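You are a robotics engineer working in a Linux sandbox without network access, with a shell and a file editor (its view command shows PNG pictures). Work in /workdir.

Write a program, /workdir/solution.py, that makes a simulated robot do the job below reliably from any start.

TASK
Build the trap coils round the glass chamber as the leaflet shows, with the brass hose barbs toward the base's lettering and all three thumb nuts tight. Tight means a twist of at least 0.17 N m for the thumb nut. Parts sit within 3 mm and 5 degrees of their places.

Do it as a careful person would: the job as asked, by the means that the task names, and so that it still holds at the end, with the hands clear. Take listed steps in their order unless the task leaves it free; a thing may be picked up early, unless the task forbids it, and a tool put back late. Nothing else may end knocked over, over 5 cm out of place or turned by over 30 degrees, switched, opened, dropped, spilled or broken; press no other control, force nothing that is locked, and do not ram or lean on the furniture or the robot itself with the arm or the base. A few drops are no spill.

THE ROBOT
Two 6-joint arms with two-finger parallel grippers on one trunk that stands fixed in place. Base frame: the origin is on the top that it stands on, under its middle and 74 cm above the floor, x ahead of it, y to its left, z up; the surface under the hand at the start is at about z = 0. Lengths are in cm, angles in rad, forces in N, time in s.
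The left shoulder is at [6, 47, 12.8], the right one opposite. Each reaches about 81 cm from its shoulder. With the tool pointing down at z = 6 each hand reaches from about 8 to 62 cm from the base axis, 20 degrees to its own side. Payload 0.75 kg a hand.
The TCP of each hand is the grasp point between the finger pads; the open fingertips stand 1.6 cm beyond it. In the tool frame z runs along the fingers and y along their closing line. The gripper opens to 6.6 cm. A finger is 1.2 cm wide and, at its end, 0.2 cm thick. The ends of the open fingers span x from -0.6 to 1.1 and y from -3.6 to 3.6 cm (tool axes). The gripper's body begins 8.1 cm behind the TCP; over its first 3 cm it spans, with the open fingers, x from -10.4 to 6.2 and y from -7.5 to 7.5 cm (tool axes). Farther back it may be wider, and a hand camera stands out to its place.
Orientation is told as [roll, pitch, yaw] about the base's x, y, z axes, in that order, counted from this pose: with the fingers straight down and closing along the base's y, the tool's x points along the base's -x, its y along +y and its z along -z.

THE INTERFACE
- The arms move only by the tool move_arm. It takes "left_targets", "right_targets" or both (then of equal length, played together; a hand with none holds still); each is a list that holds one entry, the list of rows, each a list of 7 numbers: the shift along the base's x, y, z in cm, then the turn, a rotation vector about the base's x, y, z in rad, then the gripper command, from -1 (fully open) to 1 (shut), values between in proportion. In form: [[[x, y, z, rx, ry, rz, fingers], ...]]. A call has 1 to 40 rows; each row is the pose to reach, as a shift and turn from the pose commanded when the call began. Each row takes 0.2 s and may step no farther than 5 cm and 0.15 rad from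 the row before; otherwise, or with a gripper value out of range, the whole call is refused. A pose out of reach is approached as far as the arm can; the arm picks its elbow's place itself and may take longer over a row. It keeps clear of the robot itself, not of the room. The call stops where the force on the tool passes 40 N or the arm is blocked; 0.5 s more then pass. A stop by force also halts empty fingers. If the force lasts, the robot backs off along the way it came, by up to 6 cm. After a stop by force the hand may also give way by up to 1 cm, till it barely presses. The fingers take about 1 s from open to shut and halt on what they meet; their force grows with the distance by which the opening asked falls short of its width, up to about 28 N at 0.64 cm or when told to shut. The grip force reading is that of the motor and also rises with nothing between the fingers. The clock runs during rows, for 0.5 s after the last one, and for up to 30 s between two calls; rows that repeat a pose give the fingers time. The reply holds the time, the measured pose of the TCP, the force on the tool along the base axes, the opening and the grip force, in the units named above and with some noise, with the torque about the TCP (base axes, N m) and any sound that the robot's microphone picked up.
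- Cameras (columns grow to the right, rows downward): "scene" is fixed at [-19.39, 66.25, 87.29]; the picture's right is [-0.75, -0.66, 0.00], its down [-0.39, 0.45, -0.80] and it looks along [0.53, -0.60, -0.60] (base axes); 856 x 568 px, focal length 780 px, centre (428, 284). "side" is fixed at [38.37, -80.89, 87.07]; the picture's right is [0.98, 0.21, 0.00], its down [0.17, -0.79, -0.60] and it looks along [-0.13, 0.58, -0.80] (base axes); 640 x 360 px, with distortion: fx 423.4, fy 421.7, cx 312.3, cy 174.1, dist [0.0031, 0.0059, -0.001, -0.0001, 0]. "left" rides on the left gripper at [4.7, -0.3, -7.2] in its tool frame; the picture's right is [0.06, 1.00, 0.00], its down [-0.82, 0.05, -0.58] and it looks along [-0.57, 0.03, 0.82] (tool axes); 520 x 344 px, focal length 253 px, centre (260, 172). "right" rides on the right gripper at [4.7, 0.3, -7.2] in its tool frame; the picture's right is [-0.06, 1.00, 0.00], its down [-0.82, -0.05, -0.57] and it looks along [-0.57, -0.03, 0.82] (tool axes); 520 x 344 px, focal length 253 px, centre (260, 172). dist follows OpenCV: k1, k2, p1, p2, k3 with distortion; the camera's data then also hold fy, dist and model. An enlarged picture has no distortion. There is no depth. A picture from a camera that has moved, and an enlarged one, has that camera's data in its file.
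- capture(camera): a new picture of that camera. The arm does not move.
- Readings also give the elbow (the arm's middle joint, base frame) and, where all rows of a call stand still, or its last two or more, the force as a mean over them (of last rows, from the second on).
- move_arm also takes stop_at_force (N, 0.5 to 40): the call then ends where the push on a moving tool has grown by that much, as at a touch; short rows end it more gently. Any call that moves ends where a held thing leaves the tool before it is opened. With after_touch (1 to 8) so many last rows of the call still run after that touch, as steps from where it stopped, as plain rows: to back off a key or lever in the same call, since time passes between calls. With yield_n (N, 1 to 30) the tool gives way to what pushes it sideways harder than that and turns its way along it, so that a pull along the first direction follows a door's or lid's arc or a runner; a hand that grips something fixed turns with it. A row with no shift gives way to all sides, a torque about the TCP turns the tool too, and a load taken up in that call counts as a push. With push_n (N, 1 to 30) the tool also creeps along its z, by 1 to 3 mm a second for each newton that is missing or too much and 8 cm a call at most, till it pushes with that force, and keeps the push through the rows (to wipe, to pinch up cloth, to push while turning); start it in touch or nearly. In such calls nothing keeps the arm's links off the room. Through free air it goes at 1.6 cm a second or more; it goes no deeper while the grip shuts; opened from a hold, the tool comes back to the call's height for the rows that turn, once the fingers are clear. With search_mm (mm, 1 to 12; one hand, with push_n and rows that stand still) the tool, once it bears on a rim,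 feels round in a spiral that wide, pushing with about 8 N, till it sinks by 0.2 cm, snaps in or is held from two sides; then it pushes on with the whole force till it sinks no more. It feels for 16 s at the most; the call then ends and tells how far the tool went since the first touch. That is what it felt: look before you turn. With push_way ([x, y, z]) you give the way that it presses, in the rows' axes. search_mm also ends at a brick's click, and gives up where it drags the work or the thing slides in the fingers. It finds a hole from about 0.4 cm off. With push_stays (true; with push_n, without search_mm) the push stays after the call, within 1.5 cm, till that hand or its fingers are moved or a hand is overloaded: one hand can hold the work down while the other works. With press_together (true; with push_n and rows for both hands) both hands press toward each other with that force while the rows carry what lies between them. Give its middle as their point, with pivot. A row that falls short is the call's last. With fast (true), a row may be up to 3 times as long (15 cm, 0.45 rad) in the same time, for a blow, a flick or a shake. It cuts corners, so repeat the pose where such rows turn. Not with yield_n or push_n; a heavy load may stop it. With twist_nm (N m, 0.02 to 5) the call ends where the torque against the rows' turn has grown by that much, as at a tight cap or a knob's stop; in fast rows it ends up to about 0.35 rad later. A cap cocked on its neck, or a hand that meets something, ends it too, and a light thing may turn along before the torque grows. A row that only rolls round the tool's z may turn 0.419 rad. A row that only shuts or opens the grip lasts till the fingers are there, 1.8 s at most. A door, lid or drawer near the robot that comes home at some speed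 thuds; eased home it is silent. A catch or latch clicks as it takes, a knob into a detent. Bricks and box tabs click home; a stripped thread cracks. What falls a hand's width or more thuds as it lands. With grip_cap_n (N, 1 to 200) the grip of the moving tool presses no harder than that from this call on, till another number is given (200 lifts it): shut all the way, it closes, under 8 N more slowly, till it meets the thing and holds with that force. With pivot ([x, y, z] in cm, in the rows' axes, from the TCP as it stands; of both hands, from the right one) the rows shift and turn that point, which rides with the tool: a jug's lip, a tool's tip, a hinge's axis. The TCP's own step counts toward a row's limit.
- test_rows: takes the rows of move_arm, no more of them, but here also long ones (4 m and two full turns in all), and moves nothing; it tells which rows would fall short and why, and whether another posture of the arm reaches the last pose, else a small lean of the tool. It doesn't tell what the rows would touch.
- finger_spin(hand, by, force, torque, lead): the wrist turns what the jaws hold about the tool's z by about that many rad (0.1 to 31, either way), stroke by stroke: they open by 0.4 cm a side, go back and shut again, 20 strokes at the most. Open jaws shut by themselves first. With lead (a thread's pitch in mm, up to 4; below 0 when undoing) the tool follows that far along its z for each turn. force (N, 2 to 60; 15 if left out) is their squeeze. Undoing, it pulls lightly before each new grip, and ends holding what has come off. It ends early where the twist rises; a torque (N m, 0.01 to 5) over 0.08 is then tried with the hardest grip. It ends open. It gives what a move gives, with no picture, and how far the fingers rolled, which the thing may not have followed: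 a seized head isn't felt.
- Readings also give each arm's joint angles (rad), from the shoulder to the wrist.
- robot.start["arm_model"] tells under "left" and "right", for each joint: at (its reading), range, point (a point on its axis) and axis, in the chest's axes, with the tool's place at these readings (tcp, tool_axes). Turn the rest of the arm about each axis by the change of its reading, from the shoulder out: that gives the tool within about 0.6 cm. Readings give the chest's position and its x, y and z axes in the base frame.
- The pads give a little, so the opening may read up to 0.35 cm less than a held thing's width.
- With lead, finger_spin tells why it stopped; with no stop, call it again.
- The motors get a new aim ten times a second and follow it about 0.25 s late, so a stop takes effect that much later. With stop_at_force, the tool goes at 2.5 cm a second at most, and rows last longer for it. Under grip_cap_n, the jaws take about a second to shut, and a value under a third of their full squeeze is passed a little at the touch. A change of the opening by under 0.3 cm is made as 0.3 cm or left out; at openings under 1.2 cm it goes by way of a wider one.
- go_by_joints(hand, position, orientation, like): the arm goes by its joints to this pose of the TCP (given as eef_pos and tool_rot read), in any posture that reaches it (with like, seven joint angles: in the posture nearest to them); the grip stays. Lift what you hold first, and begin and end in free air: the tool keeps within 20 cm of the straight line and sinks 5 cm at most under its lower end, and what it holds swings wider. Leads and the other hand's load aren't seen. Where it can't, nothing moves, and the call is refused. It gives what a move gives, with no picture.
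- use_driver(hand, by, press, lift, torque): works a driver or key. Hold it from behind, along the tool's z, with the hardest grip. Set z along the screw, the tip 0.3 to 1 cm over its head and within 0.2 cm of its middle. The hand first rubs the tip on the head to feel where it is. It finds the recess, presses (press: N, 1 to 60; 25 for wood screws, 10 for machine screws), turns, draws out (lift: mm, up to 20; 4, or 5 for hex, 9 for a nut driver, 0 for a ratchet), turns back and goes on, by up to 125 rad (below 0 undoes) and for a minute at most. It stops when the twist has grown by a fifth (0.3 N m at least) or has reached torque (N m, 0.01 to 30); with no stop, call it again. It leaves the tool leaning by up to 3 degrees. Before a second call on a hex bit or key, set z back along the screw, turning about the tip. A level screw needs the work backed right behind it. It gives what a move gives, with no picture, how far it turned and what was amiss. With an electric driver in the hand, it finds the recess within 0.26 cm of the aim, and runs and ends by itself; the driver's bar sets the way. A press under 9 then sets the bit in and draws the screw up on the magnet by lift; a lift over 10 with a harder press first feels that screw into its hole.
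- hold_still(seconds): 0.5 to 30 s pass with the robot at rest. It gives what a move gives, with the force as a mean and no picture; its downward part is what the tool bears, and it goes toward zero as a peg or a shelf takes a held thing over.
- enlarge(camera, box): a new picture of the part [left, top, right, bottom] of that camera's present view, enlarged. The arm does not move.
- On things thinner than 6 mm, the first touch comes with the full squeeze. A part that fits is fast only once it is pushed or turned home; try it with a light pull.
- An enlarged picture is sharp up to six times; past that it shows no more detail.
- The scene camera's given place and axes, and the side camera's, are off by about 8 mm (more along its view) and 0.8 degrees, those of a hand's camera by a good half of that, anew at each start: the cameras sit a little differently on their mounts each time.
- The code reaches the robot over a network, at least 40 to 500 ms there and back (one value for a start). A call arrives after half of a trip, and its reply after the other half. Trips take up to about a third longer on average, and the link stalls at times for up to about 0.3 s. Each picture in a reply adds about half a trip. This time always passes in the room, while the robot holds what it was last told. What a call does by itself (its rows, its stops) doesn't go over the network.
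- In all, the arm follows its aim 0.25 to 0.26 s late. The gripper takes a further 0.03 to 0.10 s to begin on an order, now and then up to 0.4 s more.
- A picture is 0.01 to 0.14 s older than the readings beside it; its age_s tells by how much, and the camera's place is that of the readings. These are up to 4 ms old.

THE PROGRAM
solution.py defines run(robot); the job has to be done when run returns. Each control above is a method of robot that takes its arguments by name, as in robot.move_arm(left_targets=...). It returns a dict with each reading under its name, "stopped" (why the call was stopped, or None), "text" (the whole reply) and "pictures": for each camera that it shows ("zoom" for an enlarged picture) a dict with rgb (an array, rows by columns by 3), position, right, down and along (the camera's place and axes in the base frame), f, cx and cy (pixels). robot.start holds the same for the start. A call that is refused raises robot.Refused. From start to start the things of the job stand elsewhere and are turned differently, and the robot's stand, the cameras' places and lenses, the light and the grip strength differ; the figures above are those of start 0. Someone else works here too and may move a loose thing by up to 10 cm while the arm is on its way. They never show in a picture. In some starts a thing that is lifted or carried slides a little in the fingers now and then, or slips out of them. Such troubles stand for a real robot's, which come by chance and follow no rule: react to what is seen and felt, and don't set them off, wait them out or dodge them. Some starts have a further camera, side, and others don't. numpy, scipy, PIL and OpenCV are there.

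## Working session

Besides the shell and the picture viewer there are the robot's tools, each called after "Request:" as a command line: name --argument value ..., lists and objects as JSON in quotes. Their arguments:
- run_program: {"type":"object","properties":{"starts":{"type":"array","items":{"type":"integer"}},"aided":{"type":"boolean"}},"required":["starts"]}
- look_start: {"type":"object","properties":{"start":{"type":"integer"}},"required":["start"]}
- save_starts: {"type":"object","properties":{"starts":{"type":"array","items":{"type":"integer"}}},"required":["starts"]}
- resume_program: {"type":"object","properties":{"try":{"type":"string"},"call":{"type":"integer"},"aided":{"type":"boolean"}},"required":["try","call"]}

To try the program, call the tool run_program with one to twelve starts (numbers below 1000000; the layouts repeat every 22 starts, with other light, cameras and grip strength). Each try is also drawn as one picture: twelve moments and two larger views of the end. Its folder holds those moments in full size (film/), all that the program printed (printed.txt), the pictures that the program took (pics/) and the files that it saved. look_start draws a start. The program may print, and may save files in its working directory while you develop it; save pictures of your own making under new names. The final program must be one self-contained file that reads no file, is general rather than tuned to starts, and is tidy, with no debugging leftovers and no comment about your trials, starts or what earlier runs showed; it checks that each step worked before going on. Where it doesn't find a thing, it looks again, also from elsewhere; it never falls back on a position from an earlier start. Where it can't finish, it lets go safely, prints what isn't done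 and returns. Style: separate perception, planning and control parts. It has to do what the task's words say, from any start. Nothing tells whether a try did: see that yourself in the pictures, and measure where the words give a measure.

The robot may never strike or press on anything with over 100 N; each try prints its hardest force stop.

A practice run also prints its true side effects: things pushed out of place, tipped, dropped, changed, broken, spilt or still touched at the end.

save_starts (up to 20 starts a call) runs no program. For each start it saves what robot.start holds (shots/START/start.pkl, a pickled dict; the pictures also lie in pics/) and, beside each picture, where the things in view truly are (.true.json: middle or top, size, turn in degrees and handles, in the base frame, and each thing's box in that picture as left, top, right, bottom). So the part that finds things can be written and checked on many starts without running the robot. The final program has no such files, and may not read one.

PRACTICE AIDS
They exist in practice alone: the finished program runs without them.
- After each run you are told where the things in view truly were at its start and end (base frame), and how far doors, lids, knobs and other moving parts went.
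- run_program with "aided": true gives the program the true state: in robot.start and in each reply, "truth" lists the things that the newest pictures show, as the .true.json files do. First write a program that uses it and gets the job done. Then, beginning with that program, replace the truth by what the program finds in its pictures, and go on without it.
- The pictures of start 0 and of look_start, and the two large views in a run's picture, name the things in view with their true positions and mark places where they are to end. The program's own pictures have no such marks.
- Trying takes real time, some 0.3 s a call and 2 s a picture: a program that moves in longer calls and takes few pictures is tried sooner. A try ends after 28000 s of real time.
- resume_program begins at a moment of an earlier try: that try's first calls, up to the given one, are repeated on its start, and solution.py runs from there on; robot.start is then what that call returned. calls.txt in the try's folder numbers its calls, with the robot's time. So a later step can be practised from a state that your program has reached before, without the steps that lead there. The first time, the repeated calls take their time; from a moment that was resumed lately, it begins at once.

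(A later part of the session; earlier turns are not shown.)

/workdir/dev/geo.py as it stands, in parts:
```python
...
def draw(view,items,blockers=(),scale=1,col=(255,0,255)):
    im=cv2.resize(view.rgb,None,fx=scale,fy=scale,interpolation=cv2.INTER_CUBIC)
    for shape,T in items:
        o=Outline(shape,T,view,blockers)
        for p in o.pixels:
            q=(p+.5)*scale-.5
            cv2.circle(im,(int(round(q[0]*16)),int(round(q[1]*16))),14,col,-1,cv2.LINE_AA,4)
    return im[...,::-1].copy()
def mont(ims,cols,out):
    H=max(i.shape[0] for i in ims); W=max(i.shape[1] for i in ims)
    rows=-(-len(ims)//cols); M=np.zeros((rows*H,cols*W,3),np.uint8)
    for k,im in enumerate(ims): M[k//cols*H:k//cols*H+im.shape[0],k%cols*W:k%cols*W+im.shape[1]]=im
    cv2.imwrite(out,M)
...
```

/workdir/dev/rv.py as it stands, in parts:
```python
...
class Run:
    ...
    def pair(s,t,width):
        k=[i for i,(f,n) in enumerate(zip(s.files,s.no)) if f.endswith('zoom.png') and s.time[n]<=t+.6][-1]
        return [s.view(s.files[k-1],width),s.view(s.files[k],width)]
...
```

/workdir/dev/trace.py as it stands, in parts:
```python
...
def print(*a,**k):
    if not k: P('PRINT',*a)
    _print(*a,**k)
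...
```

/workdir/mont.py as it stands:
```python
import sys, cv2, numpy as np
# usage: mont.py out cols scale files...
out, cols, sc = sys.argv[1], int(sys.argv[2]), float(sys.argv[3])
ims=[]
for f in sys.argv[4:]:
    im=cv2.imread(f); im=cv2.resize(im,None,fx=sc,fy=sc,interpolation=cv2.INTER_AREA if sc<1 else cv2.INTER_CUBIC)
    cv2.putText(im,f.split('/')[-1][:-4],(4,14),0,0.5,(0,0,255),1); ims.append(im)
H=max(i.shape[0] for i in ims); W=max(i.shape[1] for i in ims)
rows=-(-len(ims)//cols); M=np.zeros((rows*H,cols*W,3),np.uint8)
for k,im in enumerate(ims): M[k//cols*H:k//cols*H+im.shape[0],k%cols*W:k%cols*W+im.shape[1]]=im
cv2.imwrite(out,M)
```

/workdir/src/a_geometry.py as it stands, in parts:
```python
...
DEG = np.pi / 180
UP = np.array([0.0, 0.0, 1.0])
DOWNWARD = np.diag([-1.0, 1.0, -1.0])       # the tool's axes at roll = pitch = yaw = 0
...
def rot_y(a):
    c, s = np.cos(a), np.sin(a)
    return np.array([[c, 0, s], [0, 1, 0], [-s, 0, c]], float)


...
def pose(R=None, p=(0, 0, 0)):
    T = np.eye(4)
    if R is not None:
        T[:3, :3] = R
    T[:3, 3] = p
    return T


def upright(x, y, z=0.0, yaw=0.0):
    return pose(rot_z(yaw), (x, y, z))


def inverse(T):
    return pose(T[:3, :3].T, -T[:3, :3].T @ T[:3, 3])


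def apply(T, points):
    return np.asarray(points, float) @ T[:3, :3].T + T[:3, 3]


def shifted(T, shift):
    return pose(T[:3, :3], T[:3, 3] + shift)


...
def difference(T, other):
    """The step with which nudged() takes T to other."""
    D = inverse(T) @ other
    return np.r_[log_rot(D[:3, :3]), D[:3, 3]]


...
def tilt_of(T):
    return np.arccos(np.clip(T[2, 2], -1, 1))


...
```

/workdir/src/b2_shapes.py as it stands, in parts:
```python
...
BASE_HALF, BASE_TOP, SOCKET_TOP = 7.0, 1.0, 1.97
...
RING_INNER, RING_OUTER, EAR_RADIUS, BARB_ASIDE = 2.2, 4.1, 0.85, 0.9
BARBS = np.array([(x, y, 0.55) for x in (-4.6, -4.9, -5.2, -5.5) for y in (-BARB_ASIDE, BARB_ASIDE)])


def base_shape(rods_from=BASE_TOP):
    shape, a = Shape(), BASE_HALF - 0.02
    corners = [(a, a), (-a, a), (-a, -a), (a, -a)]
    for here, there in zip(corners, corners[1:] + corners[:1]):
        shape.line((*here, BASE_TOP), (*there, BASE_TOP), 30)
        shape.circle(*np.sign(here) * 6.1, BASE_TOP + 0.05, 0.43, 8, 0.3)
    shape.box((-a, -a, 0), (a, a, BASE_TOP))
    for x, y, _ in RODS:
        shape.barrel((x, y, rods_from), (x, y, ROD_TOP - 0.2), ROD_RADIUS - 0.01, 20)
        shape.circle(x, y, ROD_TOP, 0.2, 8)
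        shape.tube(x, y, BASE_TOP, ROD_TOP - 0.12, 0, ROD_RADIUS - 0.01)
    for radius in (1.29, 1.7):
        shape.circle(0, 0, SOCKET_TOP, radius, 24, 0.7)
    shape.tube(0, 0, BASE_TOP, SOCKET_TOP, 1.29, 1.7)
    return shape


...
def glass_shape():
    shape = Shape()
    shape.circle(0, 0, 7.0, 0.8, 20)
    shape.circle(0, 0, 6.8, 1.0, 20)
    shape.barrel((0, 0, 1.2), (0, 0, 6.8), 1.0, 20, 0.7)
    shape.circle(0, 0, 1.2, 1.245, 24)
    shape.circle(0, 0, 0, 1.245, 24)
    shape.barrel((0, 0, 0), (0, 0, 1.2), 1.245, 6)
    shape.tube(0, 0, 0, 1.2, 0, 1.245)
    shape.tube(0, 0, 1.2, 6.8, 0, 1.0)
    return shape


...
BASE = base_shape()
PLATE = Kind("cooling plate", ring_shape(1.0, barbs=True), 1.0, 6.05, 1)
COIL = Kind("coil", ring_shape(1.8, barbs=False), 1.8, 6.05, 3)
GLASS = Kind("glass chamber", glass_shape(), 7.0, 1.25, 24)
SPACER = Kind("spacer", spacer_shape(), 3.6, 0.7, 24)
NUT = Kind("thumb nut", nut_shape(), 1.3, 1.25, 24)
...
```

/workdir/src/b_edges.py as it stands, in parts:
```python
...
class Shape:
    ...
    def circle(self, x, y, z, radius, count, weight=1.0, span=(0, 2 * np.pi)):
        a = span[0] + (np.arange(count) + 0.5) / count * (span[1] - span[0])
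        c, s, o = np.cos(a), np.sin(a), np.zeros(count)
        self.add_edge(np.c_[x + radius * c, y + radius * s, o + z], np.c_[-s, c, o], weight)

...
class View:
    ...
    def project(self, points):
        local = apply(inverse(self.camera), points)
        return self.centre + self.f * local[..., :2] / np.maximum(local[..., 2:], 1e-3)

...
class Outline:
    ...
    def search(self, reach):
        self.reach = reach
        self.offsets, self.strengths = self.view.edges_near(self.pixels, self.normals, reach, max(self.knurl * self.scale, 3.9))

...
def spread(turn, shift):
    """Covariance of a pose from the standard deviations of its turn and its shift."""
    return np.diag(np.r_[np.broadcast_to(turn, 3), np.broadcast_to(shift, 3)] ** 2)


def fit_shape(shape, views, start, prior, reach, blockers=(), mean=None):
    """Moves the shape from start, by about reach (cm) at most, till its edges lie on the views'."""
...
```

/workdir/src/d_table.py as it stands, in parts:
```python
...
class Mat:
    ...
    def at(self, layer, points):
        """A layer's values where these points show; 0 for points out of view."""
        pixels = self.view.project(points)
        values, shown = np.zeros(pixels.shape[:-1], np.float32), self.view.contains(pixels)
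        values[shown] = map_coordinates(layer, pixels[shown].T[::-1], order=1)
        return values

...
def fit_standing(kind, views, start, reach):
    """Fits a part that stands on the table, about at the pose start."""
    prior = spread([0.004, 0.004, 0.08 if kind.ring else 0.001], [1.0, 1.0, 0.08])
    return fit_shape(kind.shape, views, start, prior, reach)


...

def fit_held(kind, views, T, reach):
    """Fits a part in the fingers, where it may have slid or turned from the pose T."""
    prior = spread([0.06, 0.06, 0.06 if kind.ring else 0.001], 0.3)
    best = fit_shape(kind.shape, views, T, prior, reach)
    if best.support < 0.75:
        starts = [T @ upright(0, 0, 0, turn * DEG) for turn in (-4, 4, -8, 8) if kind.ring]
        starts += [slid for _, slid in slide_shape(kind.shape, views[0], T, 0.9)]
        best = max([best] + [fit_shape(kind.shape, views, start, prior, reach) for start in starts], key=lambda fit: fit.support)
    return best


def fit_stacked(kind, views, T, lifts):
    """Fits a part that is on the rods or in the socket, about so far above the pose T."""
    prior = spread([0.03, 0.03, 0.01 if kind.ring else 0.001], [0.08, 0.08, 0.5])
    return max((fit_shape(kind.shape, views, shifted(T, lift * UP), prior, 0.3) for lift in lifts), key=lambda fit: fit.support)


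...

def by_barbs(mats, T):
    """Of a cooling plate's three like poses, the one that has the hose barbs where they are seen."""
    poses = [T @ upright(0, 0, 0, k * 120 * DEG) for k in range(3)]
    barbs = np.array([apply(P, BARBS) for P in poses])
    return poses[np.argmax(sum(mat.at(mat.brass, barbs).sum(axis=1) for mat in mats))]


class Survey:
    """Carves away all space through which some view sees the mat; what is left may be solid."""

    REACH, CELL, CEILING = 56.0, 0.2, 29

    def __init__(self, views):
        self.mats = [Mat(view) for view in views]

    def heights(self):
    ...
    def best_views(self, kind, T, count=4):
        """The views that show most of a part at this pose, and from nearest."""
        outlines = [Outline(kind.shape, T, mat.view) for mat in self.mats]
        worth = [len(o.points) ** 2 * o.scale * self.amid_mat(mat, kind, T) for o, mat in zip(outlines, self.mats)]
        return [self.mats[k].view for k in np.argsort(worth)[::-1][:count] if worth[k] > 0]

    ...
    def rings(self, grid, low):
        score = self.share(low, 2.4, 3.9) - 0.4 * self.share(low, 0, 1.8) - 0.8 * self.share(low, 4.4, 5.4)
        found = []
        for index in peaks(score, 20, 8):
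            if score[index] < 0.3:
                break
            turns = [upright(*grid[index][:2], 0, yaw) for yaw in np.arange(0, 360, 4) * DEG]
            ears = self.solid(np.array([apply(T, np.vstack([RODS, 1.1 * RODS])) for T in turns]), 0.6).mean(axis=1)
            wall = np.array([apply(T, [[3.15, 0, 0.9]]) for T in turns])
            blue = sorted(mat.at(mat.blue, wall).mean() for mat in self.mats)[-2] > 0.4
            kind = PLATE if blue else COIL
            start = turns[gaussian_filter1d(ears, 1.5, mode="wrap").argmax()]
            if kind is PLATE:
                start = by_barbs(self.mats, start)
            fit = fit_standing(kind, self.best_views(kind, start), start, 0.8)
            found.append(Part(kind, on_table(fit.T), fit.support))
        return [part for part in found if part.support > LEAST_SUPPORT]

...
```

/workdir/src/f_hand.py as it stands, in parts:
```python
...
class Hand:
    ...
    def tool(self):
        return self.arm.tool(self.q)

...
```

View /tmp/m.png

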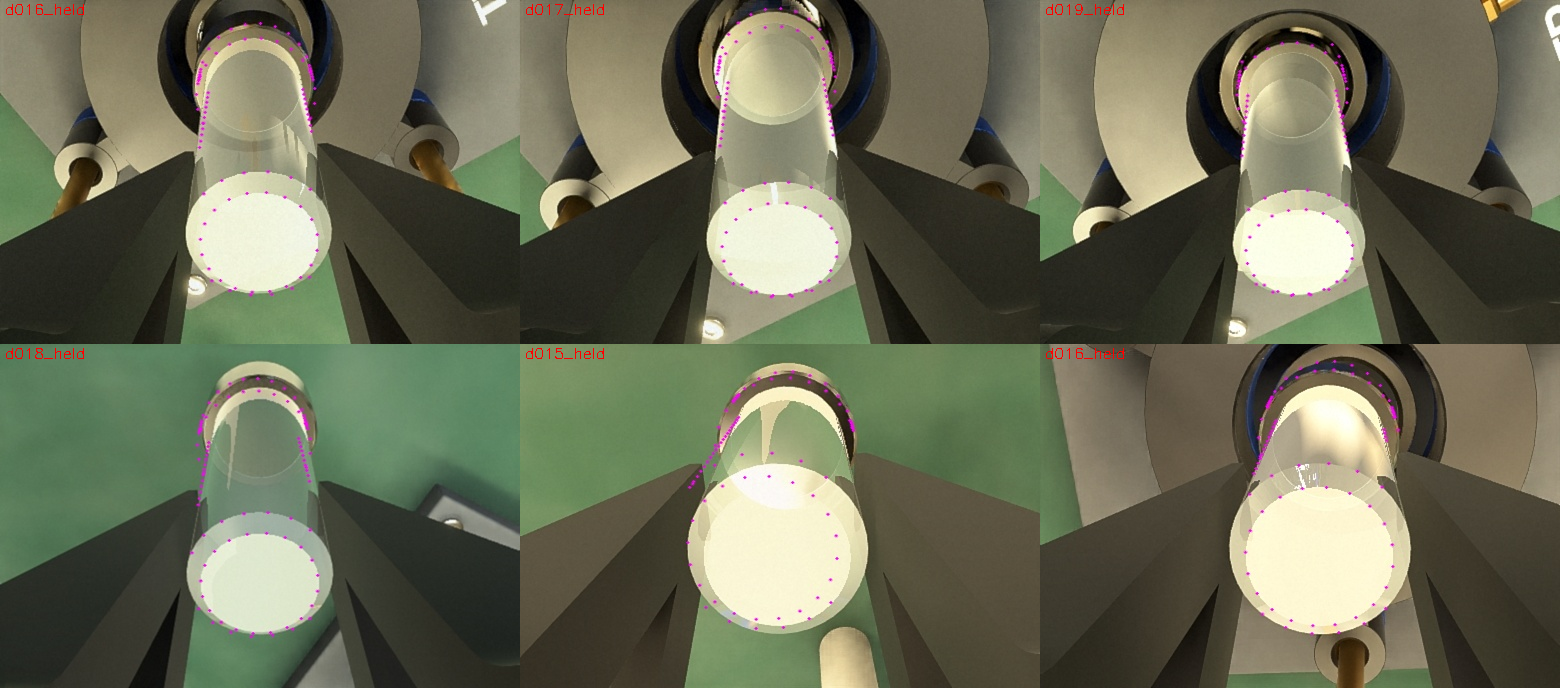

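```bash
cd /workdir; python3 - <<'EOF'
s=open('src/d_table.py').read()
a=s.index('def fit_held('); b=s.index('def fit_stacked(')
s=s[:a]+'''def best_fit(shape, views, starts, prior, reaches):
    fits = (fit_shape(shape, views, start, prior, reach) for start in starts for reach in reaches)
    return max(fits, key=lambda fit: fit.support)


def fit_held(kind, views, T, tool):
    """Fits a part in the fingers, where it may have slid down, swung or turned from the pose T."""
    prior = spread([0.06, 0.06, 0.06 if kind.ring else 0.001], 0.3)
    pads = tool @ upright(0, 0, 1.0)
    swings = [pads @ pose(rot_y(angle * DEG)) @ inverse(pads) for angle in (0, -3, 3)]
    turns = [upright(0, 0, 0, angle * DEG) for angle in (-4, 4, -8, 8) if kind.ring]
    starts = [swing @ T for swing in swings] + [T @ turn for turn in turns]
    starts += [shifted(T, -drop * UP) for drop in (0.3, 0.6, 0.9)]
    best = best_fit(kind.shape, views, starts, prior, (0.12, 0.35))
    starts = [swing @ shifted(best.T, -drop * UP) for swing in swings for drop in (0, 0.3)]
    return max(best, best_fit(kind.shape, views, starts, prior, (0.15,)), key=lambda fit: fit.support)


'''+s[b:]
s=s.replace('''    return max((fit_shape(kind.shape, views, shifted(T, lift * UP), prior, 0.3) for lift in lifts), key=lambda fit: fit.support)''','''    return best_fit(kind.shape, views, [shifted(T, lift * UP) for lift in lifts], prior, (0.12, 0.3))''')
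a=s.index('def by_barbs('); b=s.index('class Survey')
s=s[:a]+'''def barb_evidence(mats, T):
    """For a cooling plate's three like poses, how much speaks for the hose barbs being on that side."""
    barbs, flanks = (np.array([apply(T @ turn, points) for turn in COIL.turns]) for points in (BARBS, BESIDE_BARBS))
    return sum((2 * mat.at(mat.brass - mat.bare, barbs).mean(axis=1) + mat.at(mat.bare - 2 * mat.brass, flanks).mean(axis=1))
               for mat in mats)


'''+s[b:]
s=s.replace('''            if kind is PLATE:
                start = by_barbs(self.mats, start)
            fit = fit_standing(kind, self.best_views(kind, start), start, 0.8)
''','''            if kind is PLATE:
                start = start @ COIL.turns[barb_evidence(self.mats, start).argmax()]
            fit = fit_standing(kind, self.best_views(kind, start), start, 0.8)
''')
open('src/d_table.py','w').write(s)
s=open('src/b2_shapes.py').read()
s=s.replace('''BARBS = np.array([(x, y, 0.55) for x in (-4.6, -4.9, -5.2, -5.5) for y in (-BARB_ASIDE, BARB_ASIDE)])
''','''BARBS, BESIDE_BARBS = (np.array([(x, y, 0.55) for x in (-4.6, -4.9, -5.2, -5.5) for y in ys])
                       for ys in ((-BARB_ASIDE, BARB_ASIDE), (-2.0, 0.0, 2.0)))
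''')
s=s.replace("def base_shape(rods_from=BASE_TOP):","def base_shape():").replace("(x, y, rods_from)","(x, y, BASE_TOP)")
s=s.replace("    shape.circle(0, 0, 1.2, 1.245, 24)\n","    shape.circle(0, 0, 1.2, 1.0, 24)\n    shape.circle(0, 0, 1.2, 1.245, 24)\n")
open('src/b2_shapes.py','w').write(s)
EOF
cat > dev/held.py <<'EOF'
exec(open('/workdir/dev/rv.py').read())
from multiprocessing import Pool
KN={k.name:k for k in(PLATE,COIL,GLASS,SPACER,NUT)}
only=sys.argv[1].split(',')
def one(name):
    r=Run(name); res=[]; kind=None
    for l in r.log:
        m=re.search(r'TAKE (\w+) (.*?) \[.*lean (\S+) part in tool \[(.*?)\]',l)
        if m:
            kind=KN[m[2]] if m[1]=='right' and m[2][:4] in only else None; held=pose((rot_y(0)@DOWNWARD).T,[float(x) for x in m[4].split()]); first=True
            if kind: held[:3,:3]=min((rot_y(sg*float(m[3])*DEG)@DOWNWARD for sg in(1,-1)),key=lambda R:abs(R[2,0]-np.sin(float(m[3])*DEG))).T
        m=re.search(r'^\[(\d+)\]\s+held (\S+) (\d+) \[(.*?)\] \[(.*?)\] at \[(.*?)\] tilt (\S+) w (\S+) d(\d+)',l)
        if m and kind:
            vs=r.pair(int(m[1]),float(m[8])); tool=vs[0].tool; T=tool@held
            for v in vs: v.blockers+=[(BASE,np.eye(4),-.03)]
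            if first and kind.ring: T=best_fit(kind.shape,vs[:1],[T@upright(0,0,0,a*DEG) for a in range(0,360 if kind is PLATE else 120,5)],spread(.05,.2),(.4,)).T
            t0=time.process_time(); f=fit_held(kind,vs,T,tool); d=difference(T,f.T); held=inverse(tool)@f.T
            res.append((name[4:],kind.name[:4],int(m[9]),float(m[2]),f.support,first,d,f.T[:3,3]-np.array([float(x) for x in m[6].split()]),tilt_of(f.T)/DEG,float(m[7]),time.process_time()-t0)); first=False
            if f.support<.72: cv2.imwrite(f'/tmp/h_{name[4:]}_{m[9]}.jpg',draw(vs[1],[(kind.shape,f.T)]))
    return res
R=sum(Pool(8).map(one,[d.split('/')[-1] for p in sys.argv[2:] for d in sorted(glob.glob(f'/workdir/runs/{p}_*'))]),[])
for x in R:
    if x[4]<.66 or abs(x[4]-x[3])>.15 or np.abs(x[6][3:]).max()>(.3 if x[5] else .13): print(*x[:3],f'{x[3]:.2f}->{x[4]:.2f}','F' if x[5] else ' ',x[6][:3]/DEG,x[6][3:],'vs old',x[7],f'tilt {x[9]}->{x[8]:.1f}')
for k in only:
    A=np.array([[x[3],x[4],x[10]] for x in R if x[1]==k]); print(k,len(A),A.mean(0),A.min(0))
EOF
nproc; rm -f /tmp/h_*; OMP_NUM_THREADS=1 python3 dev/held.py glas,coil 021
```

```text
2
start10 glas 21 0.73->0.49 F [-0.05  0.62 -0.  ] [ 0.11 -0.2  -1.23] vs old [ 0.19 -0.   -2.5 ] tilt 1.1->0.8
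start10 glas 22 0.82->0.55   [-0.98 -2.45 -0.03] [0.17 0.04 0.3 ] vs old [11.4  -1.63 -2.3 ] tilt 0.9->2.1
start10 glas 23 0.83->0.63   [ 0.11 -0.32 -0.  ] [-0.05  0.04  0.13] vs old [ 0.05 -0.03 -0.52] tilt 1.3->1.9
start10 coil 51 0.44->0.80   [-0.04 -0.01  0.  ] [ 0.  0. -0.] vs old [  5.52 -13.32  -9.1 ] tilt 2.0->0.9
start10 coil 52 0.46->0.75   [-0.51  0.71  0.04] [-0.05  0.01 -0.69] vs old [22.11 -2.08 10.98] tilt 2.6->1.2
start10 coil 53 0.48->0.72   [ 0.11 -0.25  0.02] [-0.   -0.01 -0.03] vs old [ 0.09  0.03 -0.21] tilt 1.8->0.7
start10 coil 59 0.80->0.73 F [0.41 1.77 1.36] [-0.06  0.02 -1.72] vs old [-0.02  0.22 -3.78] tilt 0.4->1.6
start10 coil 60 0.74->0.36   [-3.25 -1.38  0.6 ] [ 0.12 -0.14 -0.05] vs old [-21.78   2.22 -11.3 ] tilt 0.3->4.2
start10 coil 61 0.76->0.28   [2.68 0.53 8.21] [-0.03  0.05  0.02] vs old [-0.08  0.14  0.17] tilt 0.6->1.8
start11 glas 15 0.52->0.51 F [ 1.71  2.22 -0.04] [-0.08  0.13 -0.35] vs old [ 0.23 -0.   -1.88] tilt 2.9->2.7
start11 glas 16 0.89->0.50   [-0.75 -2.41 -0.  ] [ 0.07 -0.01  0.37] vs old [11.94 10.19 -1.22] tilt 3.1->0.5
start12 coil 9 0.73->0.71 F [-0.39  0.82 -0.26] [-0.03  0.02 -1.81] vs old [ 0.31  0.36 -2.85] tilt 0.7->1.1
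start12 coil 10 0.74->0.25   [2.39 0.17 3.62] [-0.02  0.11 -0.  ] vs old [  6.95  16.83 -12.01] tilt 0.2->2.5
start12 coil 11 0.70->0.27   [0.17 0.48 2.53] [-0.01 -0.   -0.03] vs old [ 0.05  0.04 -1.78] tilt 1.0->1.0
start12 glas 15 0.70->0.50 F [ 0.39  0.09 -0.  ] [ 0.08 -0.   -1.4 ] vs old [ 0.06 -0.08 -2.59] tilt 1.8->0.2
start12 glas 16 0.82->0.48   [ 1.73  2.68 -0.01] [-0.12  0.22 -0.17] vs old [-0.22  0.07 -1.52] tilt 1.4->4.5
start12 glas 17 0.87->0.57   [-1.8  -4.76  0.06] [ 0.21 -0.07  1.15] vs old [-0.14 -0.09  3.66] tilt 0.9->0.7
start12 coil 46 0.74->0.32 F [0.93 8.25 0.27] [-0.17  0.1  -1.27] vs old [ 0.3  -0.03 -3.  ] tilt 0.4->9.7
start12 coil 47 0.81->0.34   [ 1.08 -5.82  0.25] [ 0.17 -0.08 -0.52] vs old [ 10.55 -25.02 -11.41] tilt 0.4->3.4
start12 coil 48 0.80->0.30   [-0.42 -3.22  4.03] [0.1  0.01 0.11] vs old [-0.11 -0.16  0.41] tilt 0.8->1.1
start2 coil 9 0.79->0.50 F [-2.34  1.8  -1.76] [-0.07 -0.06 -1.84] vs old [ 0.35 -0.02 -3.62] tilt 0.1->4.0
start2 coil 10 0.74->0.34   [3.27 0.18 4.39] [ 0.12 -0.06  0.18] vs old [  9.31 -25.12 -11.64] tilt 0.7->2.0
start2 coil 11 0.77->0.29   [-0.69 -1.26  0.46] [ 0.05 -0.03  0.04] vs old [-0.16 -0.02  0.68] tilt 1.9->0.8
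start2 glas 15 0.85->0.51 F [ 0.07 -0.6   0.  ] [ 0.08  0.05 -1.59] vs old [ 0.14  0.04 -3.29] tilt 0.5->0.7
start2 glas 16 0.77->0.47   [-0.94 -1.09 -0.  ] [ 0.11 -0.12  0.14] vs old [ -3.43 -22.57  -2.38] tilt 0.3->1.7
start2 glas 17 0.74->0.52   [ 0.07 -1.87 -0.04] [0.16 0.   0.58] vs old [-0.06 -0.02  2.11] tilt 0.9->3.1
start2 glas 18 0.76->0.56   [-0.02 -1.1   0.  ] [0.04 0.04 0.09] vs old [ 0.21  0.2  -0.83] tilt 1.3->4.0
start2 glas 19 0.78->0.56   [-0.06 -0.13 -0.  ] [-0.   -0.    0.06] vs old [0.35 0.52 0.68] tilt 1.1->4.2
start2 coil 46 0.80->0.65 F [-0.28 -1.08  2.23] [-0.01 -0.16 -1.92] vs old [-0.05  0.15 -2.94] tilt 0.8->3.0
start2 coil 47 0.79->0.32   [ 1.21 -0.06  4.03] [-0.12  0.05 -0.09] vs old [  9.29  18.03 -12.4 ] tilt 0.3->2.1
start2 coil 48 0.77->0.31   [1.22 1.67 0.77] [-0.08  0.03 -0.08] vs old [0.16 0.11 0.39] tilt 1.6->1.5
start4 coil 39 0.74->0.65 F [ 1.23  0.33 -0.56] [-0.    0.04 -1.76] vs old [ 0.22 -0.04 -3.73] tilt 0.3->1.4
start4 coil 40 0.72->0.32   [ 0.5  -0.99  2.48] [0.06 0.07 0.16] vs old [-0.03  0.01 -1.69] tilt 0.6->0.7
start4 coil 41 0.68->0.30   [0.63 0.86 2.19] [-0.03  0.02 -0.03] vs old [ 0.01  0.02 -1.72] tilt 1.2->1.0
start5 coil 12 0.75->0.58 F [-0.96  1.07 -0.47] [-0.05 -0.01 -1.78] vs old [ 0.06  0.14 -3.7 ] tilt 0.3->1.5
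start5 coil 13 0.79->0.30   [0.88 1.63 4.53] [-0.08 -0.04  0.22] vs old [  2.15 -15.09 -11.28] tilt 0.4->1.2
start5 coil 14 0.77->0.34   [0.03 0.24 5.54] [-0.02  0.02  0.01] vs old [-0.09 -0.02  0.6 ] tilt 0.9->1.6
start5 glas 18 0.86->0.42 F [-0.27  8.48  0.02] [-0.43 -0.15 -0.73] vs old [-0.35 -0.19 -2.33] tilt 0.6->8.4
start5 glas 19 0.84->0.87   [-0.31 -8.65 -0.02] [0.28 0.09 0.9 ] vs old [ -9.5 -11.4  -1. ] tilt 0.2->0.6
start5 coil 42 0.81->0.63 F [-2.44 -2.23  1.62] [ 0.09 -0.04 -1.88] vs old [ 0.25  0.21 -2.93] tilt 1.4->2.0
start5 coil 43 0.73->0.32   [4.32 1.37 1.15] [-0.12  0.03  0.18] vs old [  5.61  14.86 -12.05] tilt 0.8->2.1
start5 coil 44 0.76->0.34   [-1.53  0.14  1.27] [-0.02 -0.03  0.01] vs old [-0.03  0.02 -1.77] tilt 0.9->1.1
start6 glas 18 0.50->0.57 F [ 0.57 -0.57 -0.  ] [-0.07  0.13  0.14] vs old [-0.31 -0.12  0.07] tilt 3.3->1.1
start6 glas 19 0.61->0.77   [0.73 0.39 0.  ] [-0.02  0.01 -0.01] vs old [-0.24 -0.22  0.09] tilt 0.9->3.2
start6 coil 42 0.75->0.61 F [-1.71  1.04  3.07] [ 0.05 -0.08 -1.78] vs old [ 0.05 -0.02 -3.55] tilt 1.2->2.2
start6 coil 43 0.73->0.31   [ 3.25  0.38 -7.56] [ 0.03  0.05 -0.08] vs old [  9.74 -13.9  -11.49] tilt 0.1->0.9
start6 coil 44 0.76->0.36   [0.92 0.73 0.59] [-0.04  0.03  0.06] vs old [-0.23 -0.22  0.36] tilt 1.3->2.6
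start7 glas 15 0.67->0.85 F [ 0.55  0.93 -0.  ] [-0.12  0.06  0.03] vs old [-0.21 -0.26  0.08] tilt 1.5->0.9
start7 glas 16 0.62->0.85   [-0.    0.01 -0.  ] [-0. -0. -0.] vs old [ 0.02 11.52 -1.13] tilt 0.9->0.9
start7 glas 17 0.63->0.83   [-0.09  0.05 -0.  ] [-0.   -0.02 -0.01] vs old [-0.27 -0.44  3.44] tilt 3.1->2.4
start7 glas 18 0.62->0.78   [-0.02  4.29 -0.02] [-0.41  0.    0.02] vs old [-0.06 -0.16 -1.13] tilt 4.7->5.8
start7 glas 19 0.80->0.79   [-0.38 -1.57  0.01] [ 0.15 -0.05  0.02] vs old [ 0.01 -0.01  0.01] tilt 0.5->0.6
start8 coil 9 0.75->0.23 F [ 0.02  3.23 -0.79] [-0.02 -0.03 -0.14] vs old [ 0.38  0.27 -1.09] tilt 1.2->3.9
start8 coil 10 0.76->0.46   [-3.61 -4.61  8.87] [-0.03  0.11  0.24] vs old [  7.59  17.68 -10.32] tilt 0.6->0.7
start8 glas 16 0.79->0.85   [ 0.69  0.1  -0.  ] [-0.01  0.08 -0.24] vs old [-0.12  0.01  0.02] tilt 1.0->1.4
start8 coil 46 0.82->0.33 F [-3.9  -1.07  1.62] [-0.09 -0.13 -0.31] vs old [ 0.24  0.03 -1.97] tilt 0.4->7.2
start8 coil 47 0.87->0.71   [ 5.52 -0.12  4.2 ] [ 0.05 -0.03  0.33] vs old [0.01 0.01 0.01] tilt 0.4->1.4
glas 40 [0.78 0.72 0.35] [0.5  0.42 0.34]
coil 77 [0.74 0.61 0.65] [0.44 0.23 0.59]
```

```bash
cd /workdir; sed -i "s/and s.time\[n\]<=t+.6\]\[-1\]/and s.time[n]>=t-.5][0]/" dev/rv.py; sed -i 's/Pool(8)/Pool(2)/' dev/held.py; rm -f /tmp/h_*; OMP_NUM_THREADS=1 python3 dev/held.py glas,coil 021 | tail -25
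```

```text
start10 glas 22 0.82->0.84   [-0.03 -0.01  0.  ] [ 0.   -0.   -0.34] vs old [ 0. -0. -0.] tilt 0.9->0.8
start10 coil 51 0.44->0.74   [-0.5   0.71  8.02] [-0.05  0.   -0.69] vs old [ 0.14 -0.03 -0.25] tilt 2.0->1.1
start10 coil 52 0.46->0.69   [-0.08 -0.46 -3.99] [ 0.01 -0.01 -0.04] vs old [ 0.12  0.03 -0.24] tilt 2.6->0.8
start10 coil 53 0.48->0.72   [0.57 0.24 0.01] [-0.01 -0.   -0.  ] vs old [ 0.1   0.04 -0.21] tilt 1.8->0.7
start10 coil 54 0.54->0.70   [-0.35 -0.1   0.  ] [ 0.01  0.   -0.  ] vs old [ 0.07  0.03 -0.14] tilt 0.8->0.6
start11 glas 15 0.52->0.58 F [ 0.19 -1.46  0.01] [ 0.3   0.16 -0.09] vs old [ 0.02  0.08 -0.13] tilt 2.9->1.1
start11 glas 16 0.89->0.90   [ 0.29  1.44 -0.02] [-0.29 -0.09  0.15] vs old [ 0.  0. -0.] tilt 3.1->3.0
start2 glas 19 0.78->0.76   [-0.23  2.32 -0.03] [-0.3  -0.02  0.05] vs old [-0.16 -0.29  0.07] tilt 1.1->3.4
start6 glas 18 0.50->0.57 F [ 0.57 -0.57 -0.  ] [-0.07  0.13  0.14] vs old [-0.31 -0.12  0.07] tilt 3.3->1.1
start6 glas 19 0.61->0.77   [0.73 0.39 0.  ] [-0.02  0.01 -0.01] vs old [-0.24 -0.22  0.09] tilt 0.9->3.2
start6 glas 20 0.74->0.74   [-0.68 -2.63  0.05] [ 0.27 -0.07 -0.01] vs old [-0.02 -0.01  0.  ] tilt 0.3->0.4
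start7 glas 15 0.67->0.85 F [ 0.55  0.93 -0.  ] [-0.12  0.06  0.03] vs old [-0.21 -0.26  0.08] tilt 1.5->0.9
start7 glas 16 0.62->0.83   [-0.09  0.06 -0.  ] [-0.   -0.02 -0.01] vs old [-0.11 -0.31  0.06] tilt 0.9->2.4
start7 glas 17 0.63->0.78   [-0.02  4.29 -0.02] [-0.41  0.    0.02] vs old [-0.14 -0.37  0.14] tilt 3.1->5.8
start7 glas 19 0.80->0.79   [-0.46 -1.81  0.01] [ 0.2  -0.04 -0.02] vs old [ 0.01 -0.01  0.01] tilt 0.5->0.6
start8 glas 16 0.79->0.85   [ 0.69  0.1  -0.  ] [-0.01  0.08 -0.24] vs old [-0.12  0.01  0.02] tilt 1.0->1.4
glas 40 [0.78 0.81 0.32] [0.5  0.57 0.29]
coil 77 [0.74 0.76 0.6 ] [0.44 0.68 0.51]
```

```bash
cd /workdir; sed -i "s/if f.support<.72:/if f.support<.8:/" dev/held.py; OMP_NUM_THREADS=1 python3 dev/held.py glas,coil 021 >/dev/null; python3 mont.py /tmp/m.png 3 1 /tmp/h_start10_5[12].jpg /tmp/h_start11_15.jpg /tmp/h_start6_1[89].jpg /tmp/h_start2_19.jpg && echo ok
```

```text
ok
```

View /tmp/m.png

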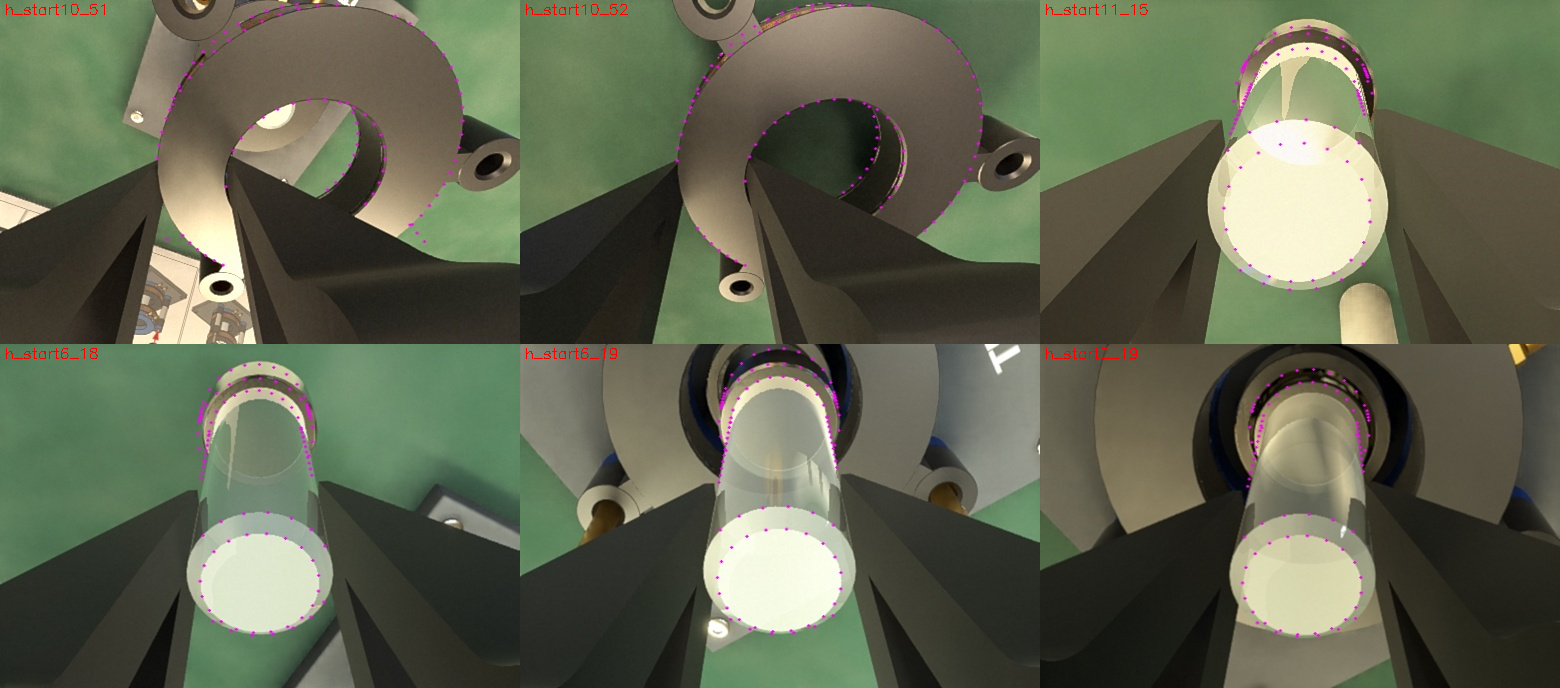

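```bash
cd /workdir; cat > /tmp/t.py <<'EOF'
exec(open('/workdir/dev/rv.py').read())
ims=[]
for name,t,w,p,lean in(('021_start11',279,1.9,(-.83,0,6.86),10),('021_start6',385,1.93,(.2,0,6.9),0),('021_start7',294,1.9,(.2,0,6.9),0)):
    r=Run(name); vs=r.pair(t,w); tool=vs[0].tool
    R=min((rot_y(sg*lean*DEG)@DOWNWARD for sg in(1,-1)),key=lambda R:abs(R[2,0]-np.sin(lean*DEG))).T
    T=tool@pose(R,p); f=fit_shape(GLASS.shape,vs,T,spread([.06,.06,.001],.3),.08); d=difference(T,f.T); print(name,f.support,d[:3]/DEG,d[3:])
    c=vs[1].project(apply(T,(0,0,1.)))
    for TT in(None,T,f.T):
        im=draw(vs[1],[(GLASS.shape,TT)] if TT is not None else [],scale=3); ims.append(cv2.getRectSubPix(im,(500,330),tuple(float(v) for v in c*3+(0,-10))))
mont(ims,3,'/tmp/m.png')
EOF
python3 /tmp/t.py
```

```text
021_start11 0.5104752171691366 [ 0.25 -0.23 -0.  ] [0.01 0.03 0.02]
021_start6 0.3659147869674186 [ 0.24 -0.76  0.  ] [0.04 0.   0.07]
021_start7 0.8530612244897959 [ 0.55  0.93 -0.  ] [-0.12  0.06  0.03]
```

View /tmp/m.png

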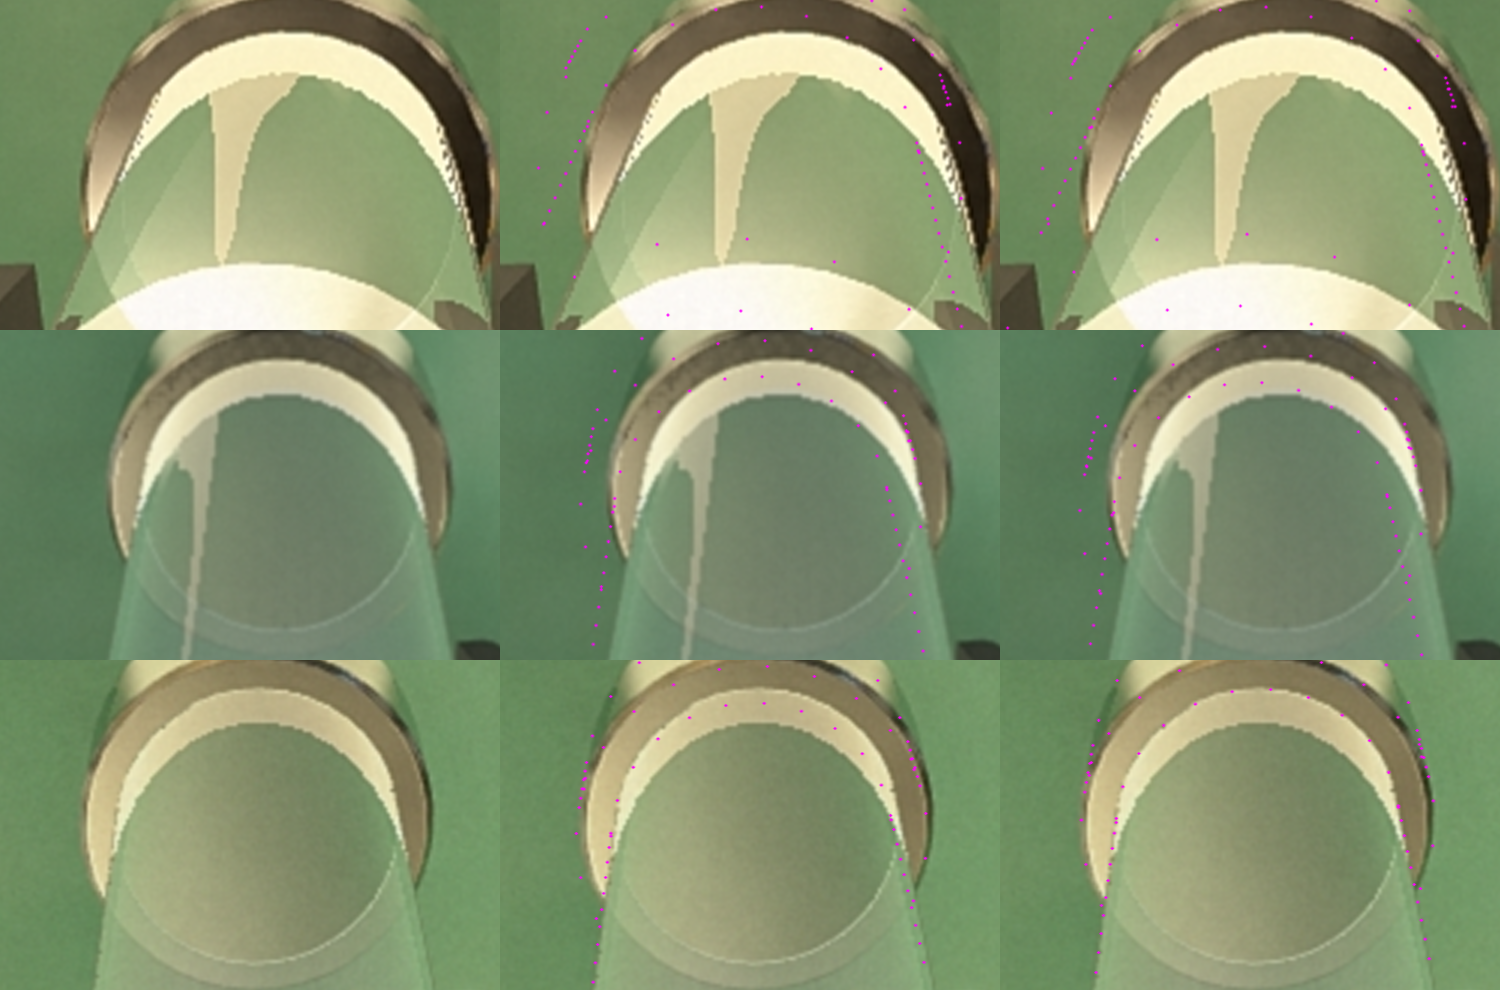

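```bash
cd /workdir && ls && ls src dev snap && wc -l src/* && cat build.sh
```

```text
__pycache__
build.sh
dev
mont.py
pics
runs
shots
snap
solution.py
src
start0
dev:
__pycache__
basic.py
det.py
e1.py
geo.py
held.py
kin.py
lib.py
pl.py
plotlog.py
rv.py
sv.py
trace.py
x.py

snap:
29122436.py
29130126.py
src_021

src:
a2_arm.py
a_geometry.py
b2_shapes.py
b_edges.py
c_calib.py
d_table.py
e_plan.py
f_hand.py
g_worker.py
h_task.py
   68 src/a2_arm.py
  120 src/a_geometry.py
  112 src/b2_shapes.py
  264 src/b_edges.py
   60 src/c_calib.py
  223 src/d_table.py
  306 src/e_plan.py
  250 src/f_hand.py
  286 src/g_worker.py
  169 src/h_task.py
 1858 total
#!/bin/bash
# build.sh final | dev
cd /workdir
if [ "$1" = final ]; then
python3 - <<'PY'
import glob
fs=sorted(glob.glob('/workdir/src/[a-z]_*.py')+glob.glob('/workdir/src/[a-z][0-9]_*.py'),key=lambda f:(f.split('/')[-1][0],f.split('/')[-1][1].replace('_','0')))
open('/workdir/solution.py','w').write('\n\n\n'.join(open(f).read().strip('\n') for f in fs)+'\n')
PY
else
mkdir -p snap; d=snap/$(date +%d%H%M%S).py
python3 - $d $2 <<'PY'
import glob,sys
fs=sorted(glob.glob('/workdir/src/[a-z]_*.py')+glob.glob('/workdir/src/[a-z][0-9]_*.py'),key=lambda f:(f.split('/')[-1][0],f.split('/')[-1][1].replace('_','0')))
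s='\n\n\n'.join(open(f).read().strip('\n') for f in fs)+'\n'
s+='import glob, pickle, sys, time\nnp.set_printoptions(precision=2,suppress=True,linewidth=170)\n'+open('dev/geo.py').read().split('\n',1)[1]+open('dev/trace.py').read()
s+=open(sys.argv[2]).read() if len(sys.argv)>2 else ''
open('/workdir/solution.py','w').write(s); open(sys.argv[1],'w').write(s)
PY
fi
python3 -m py_compile solution.py && wc -l solution.py
```

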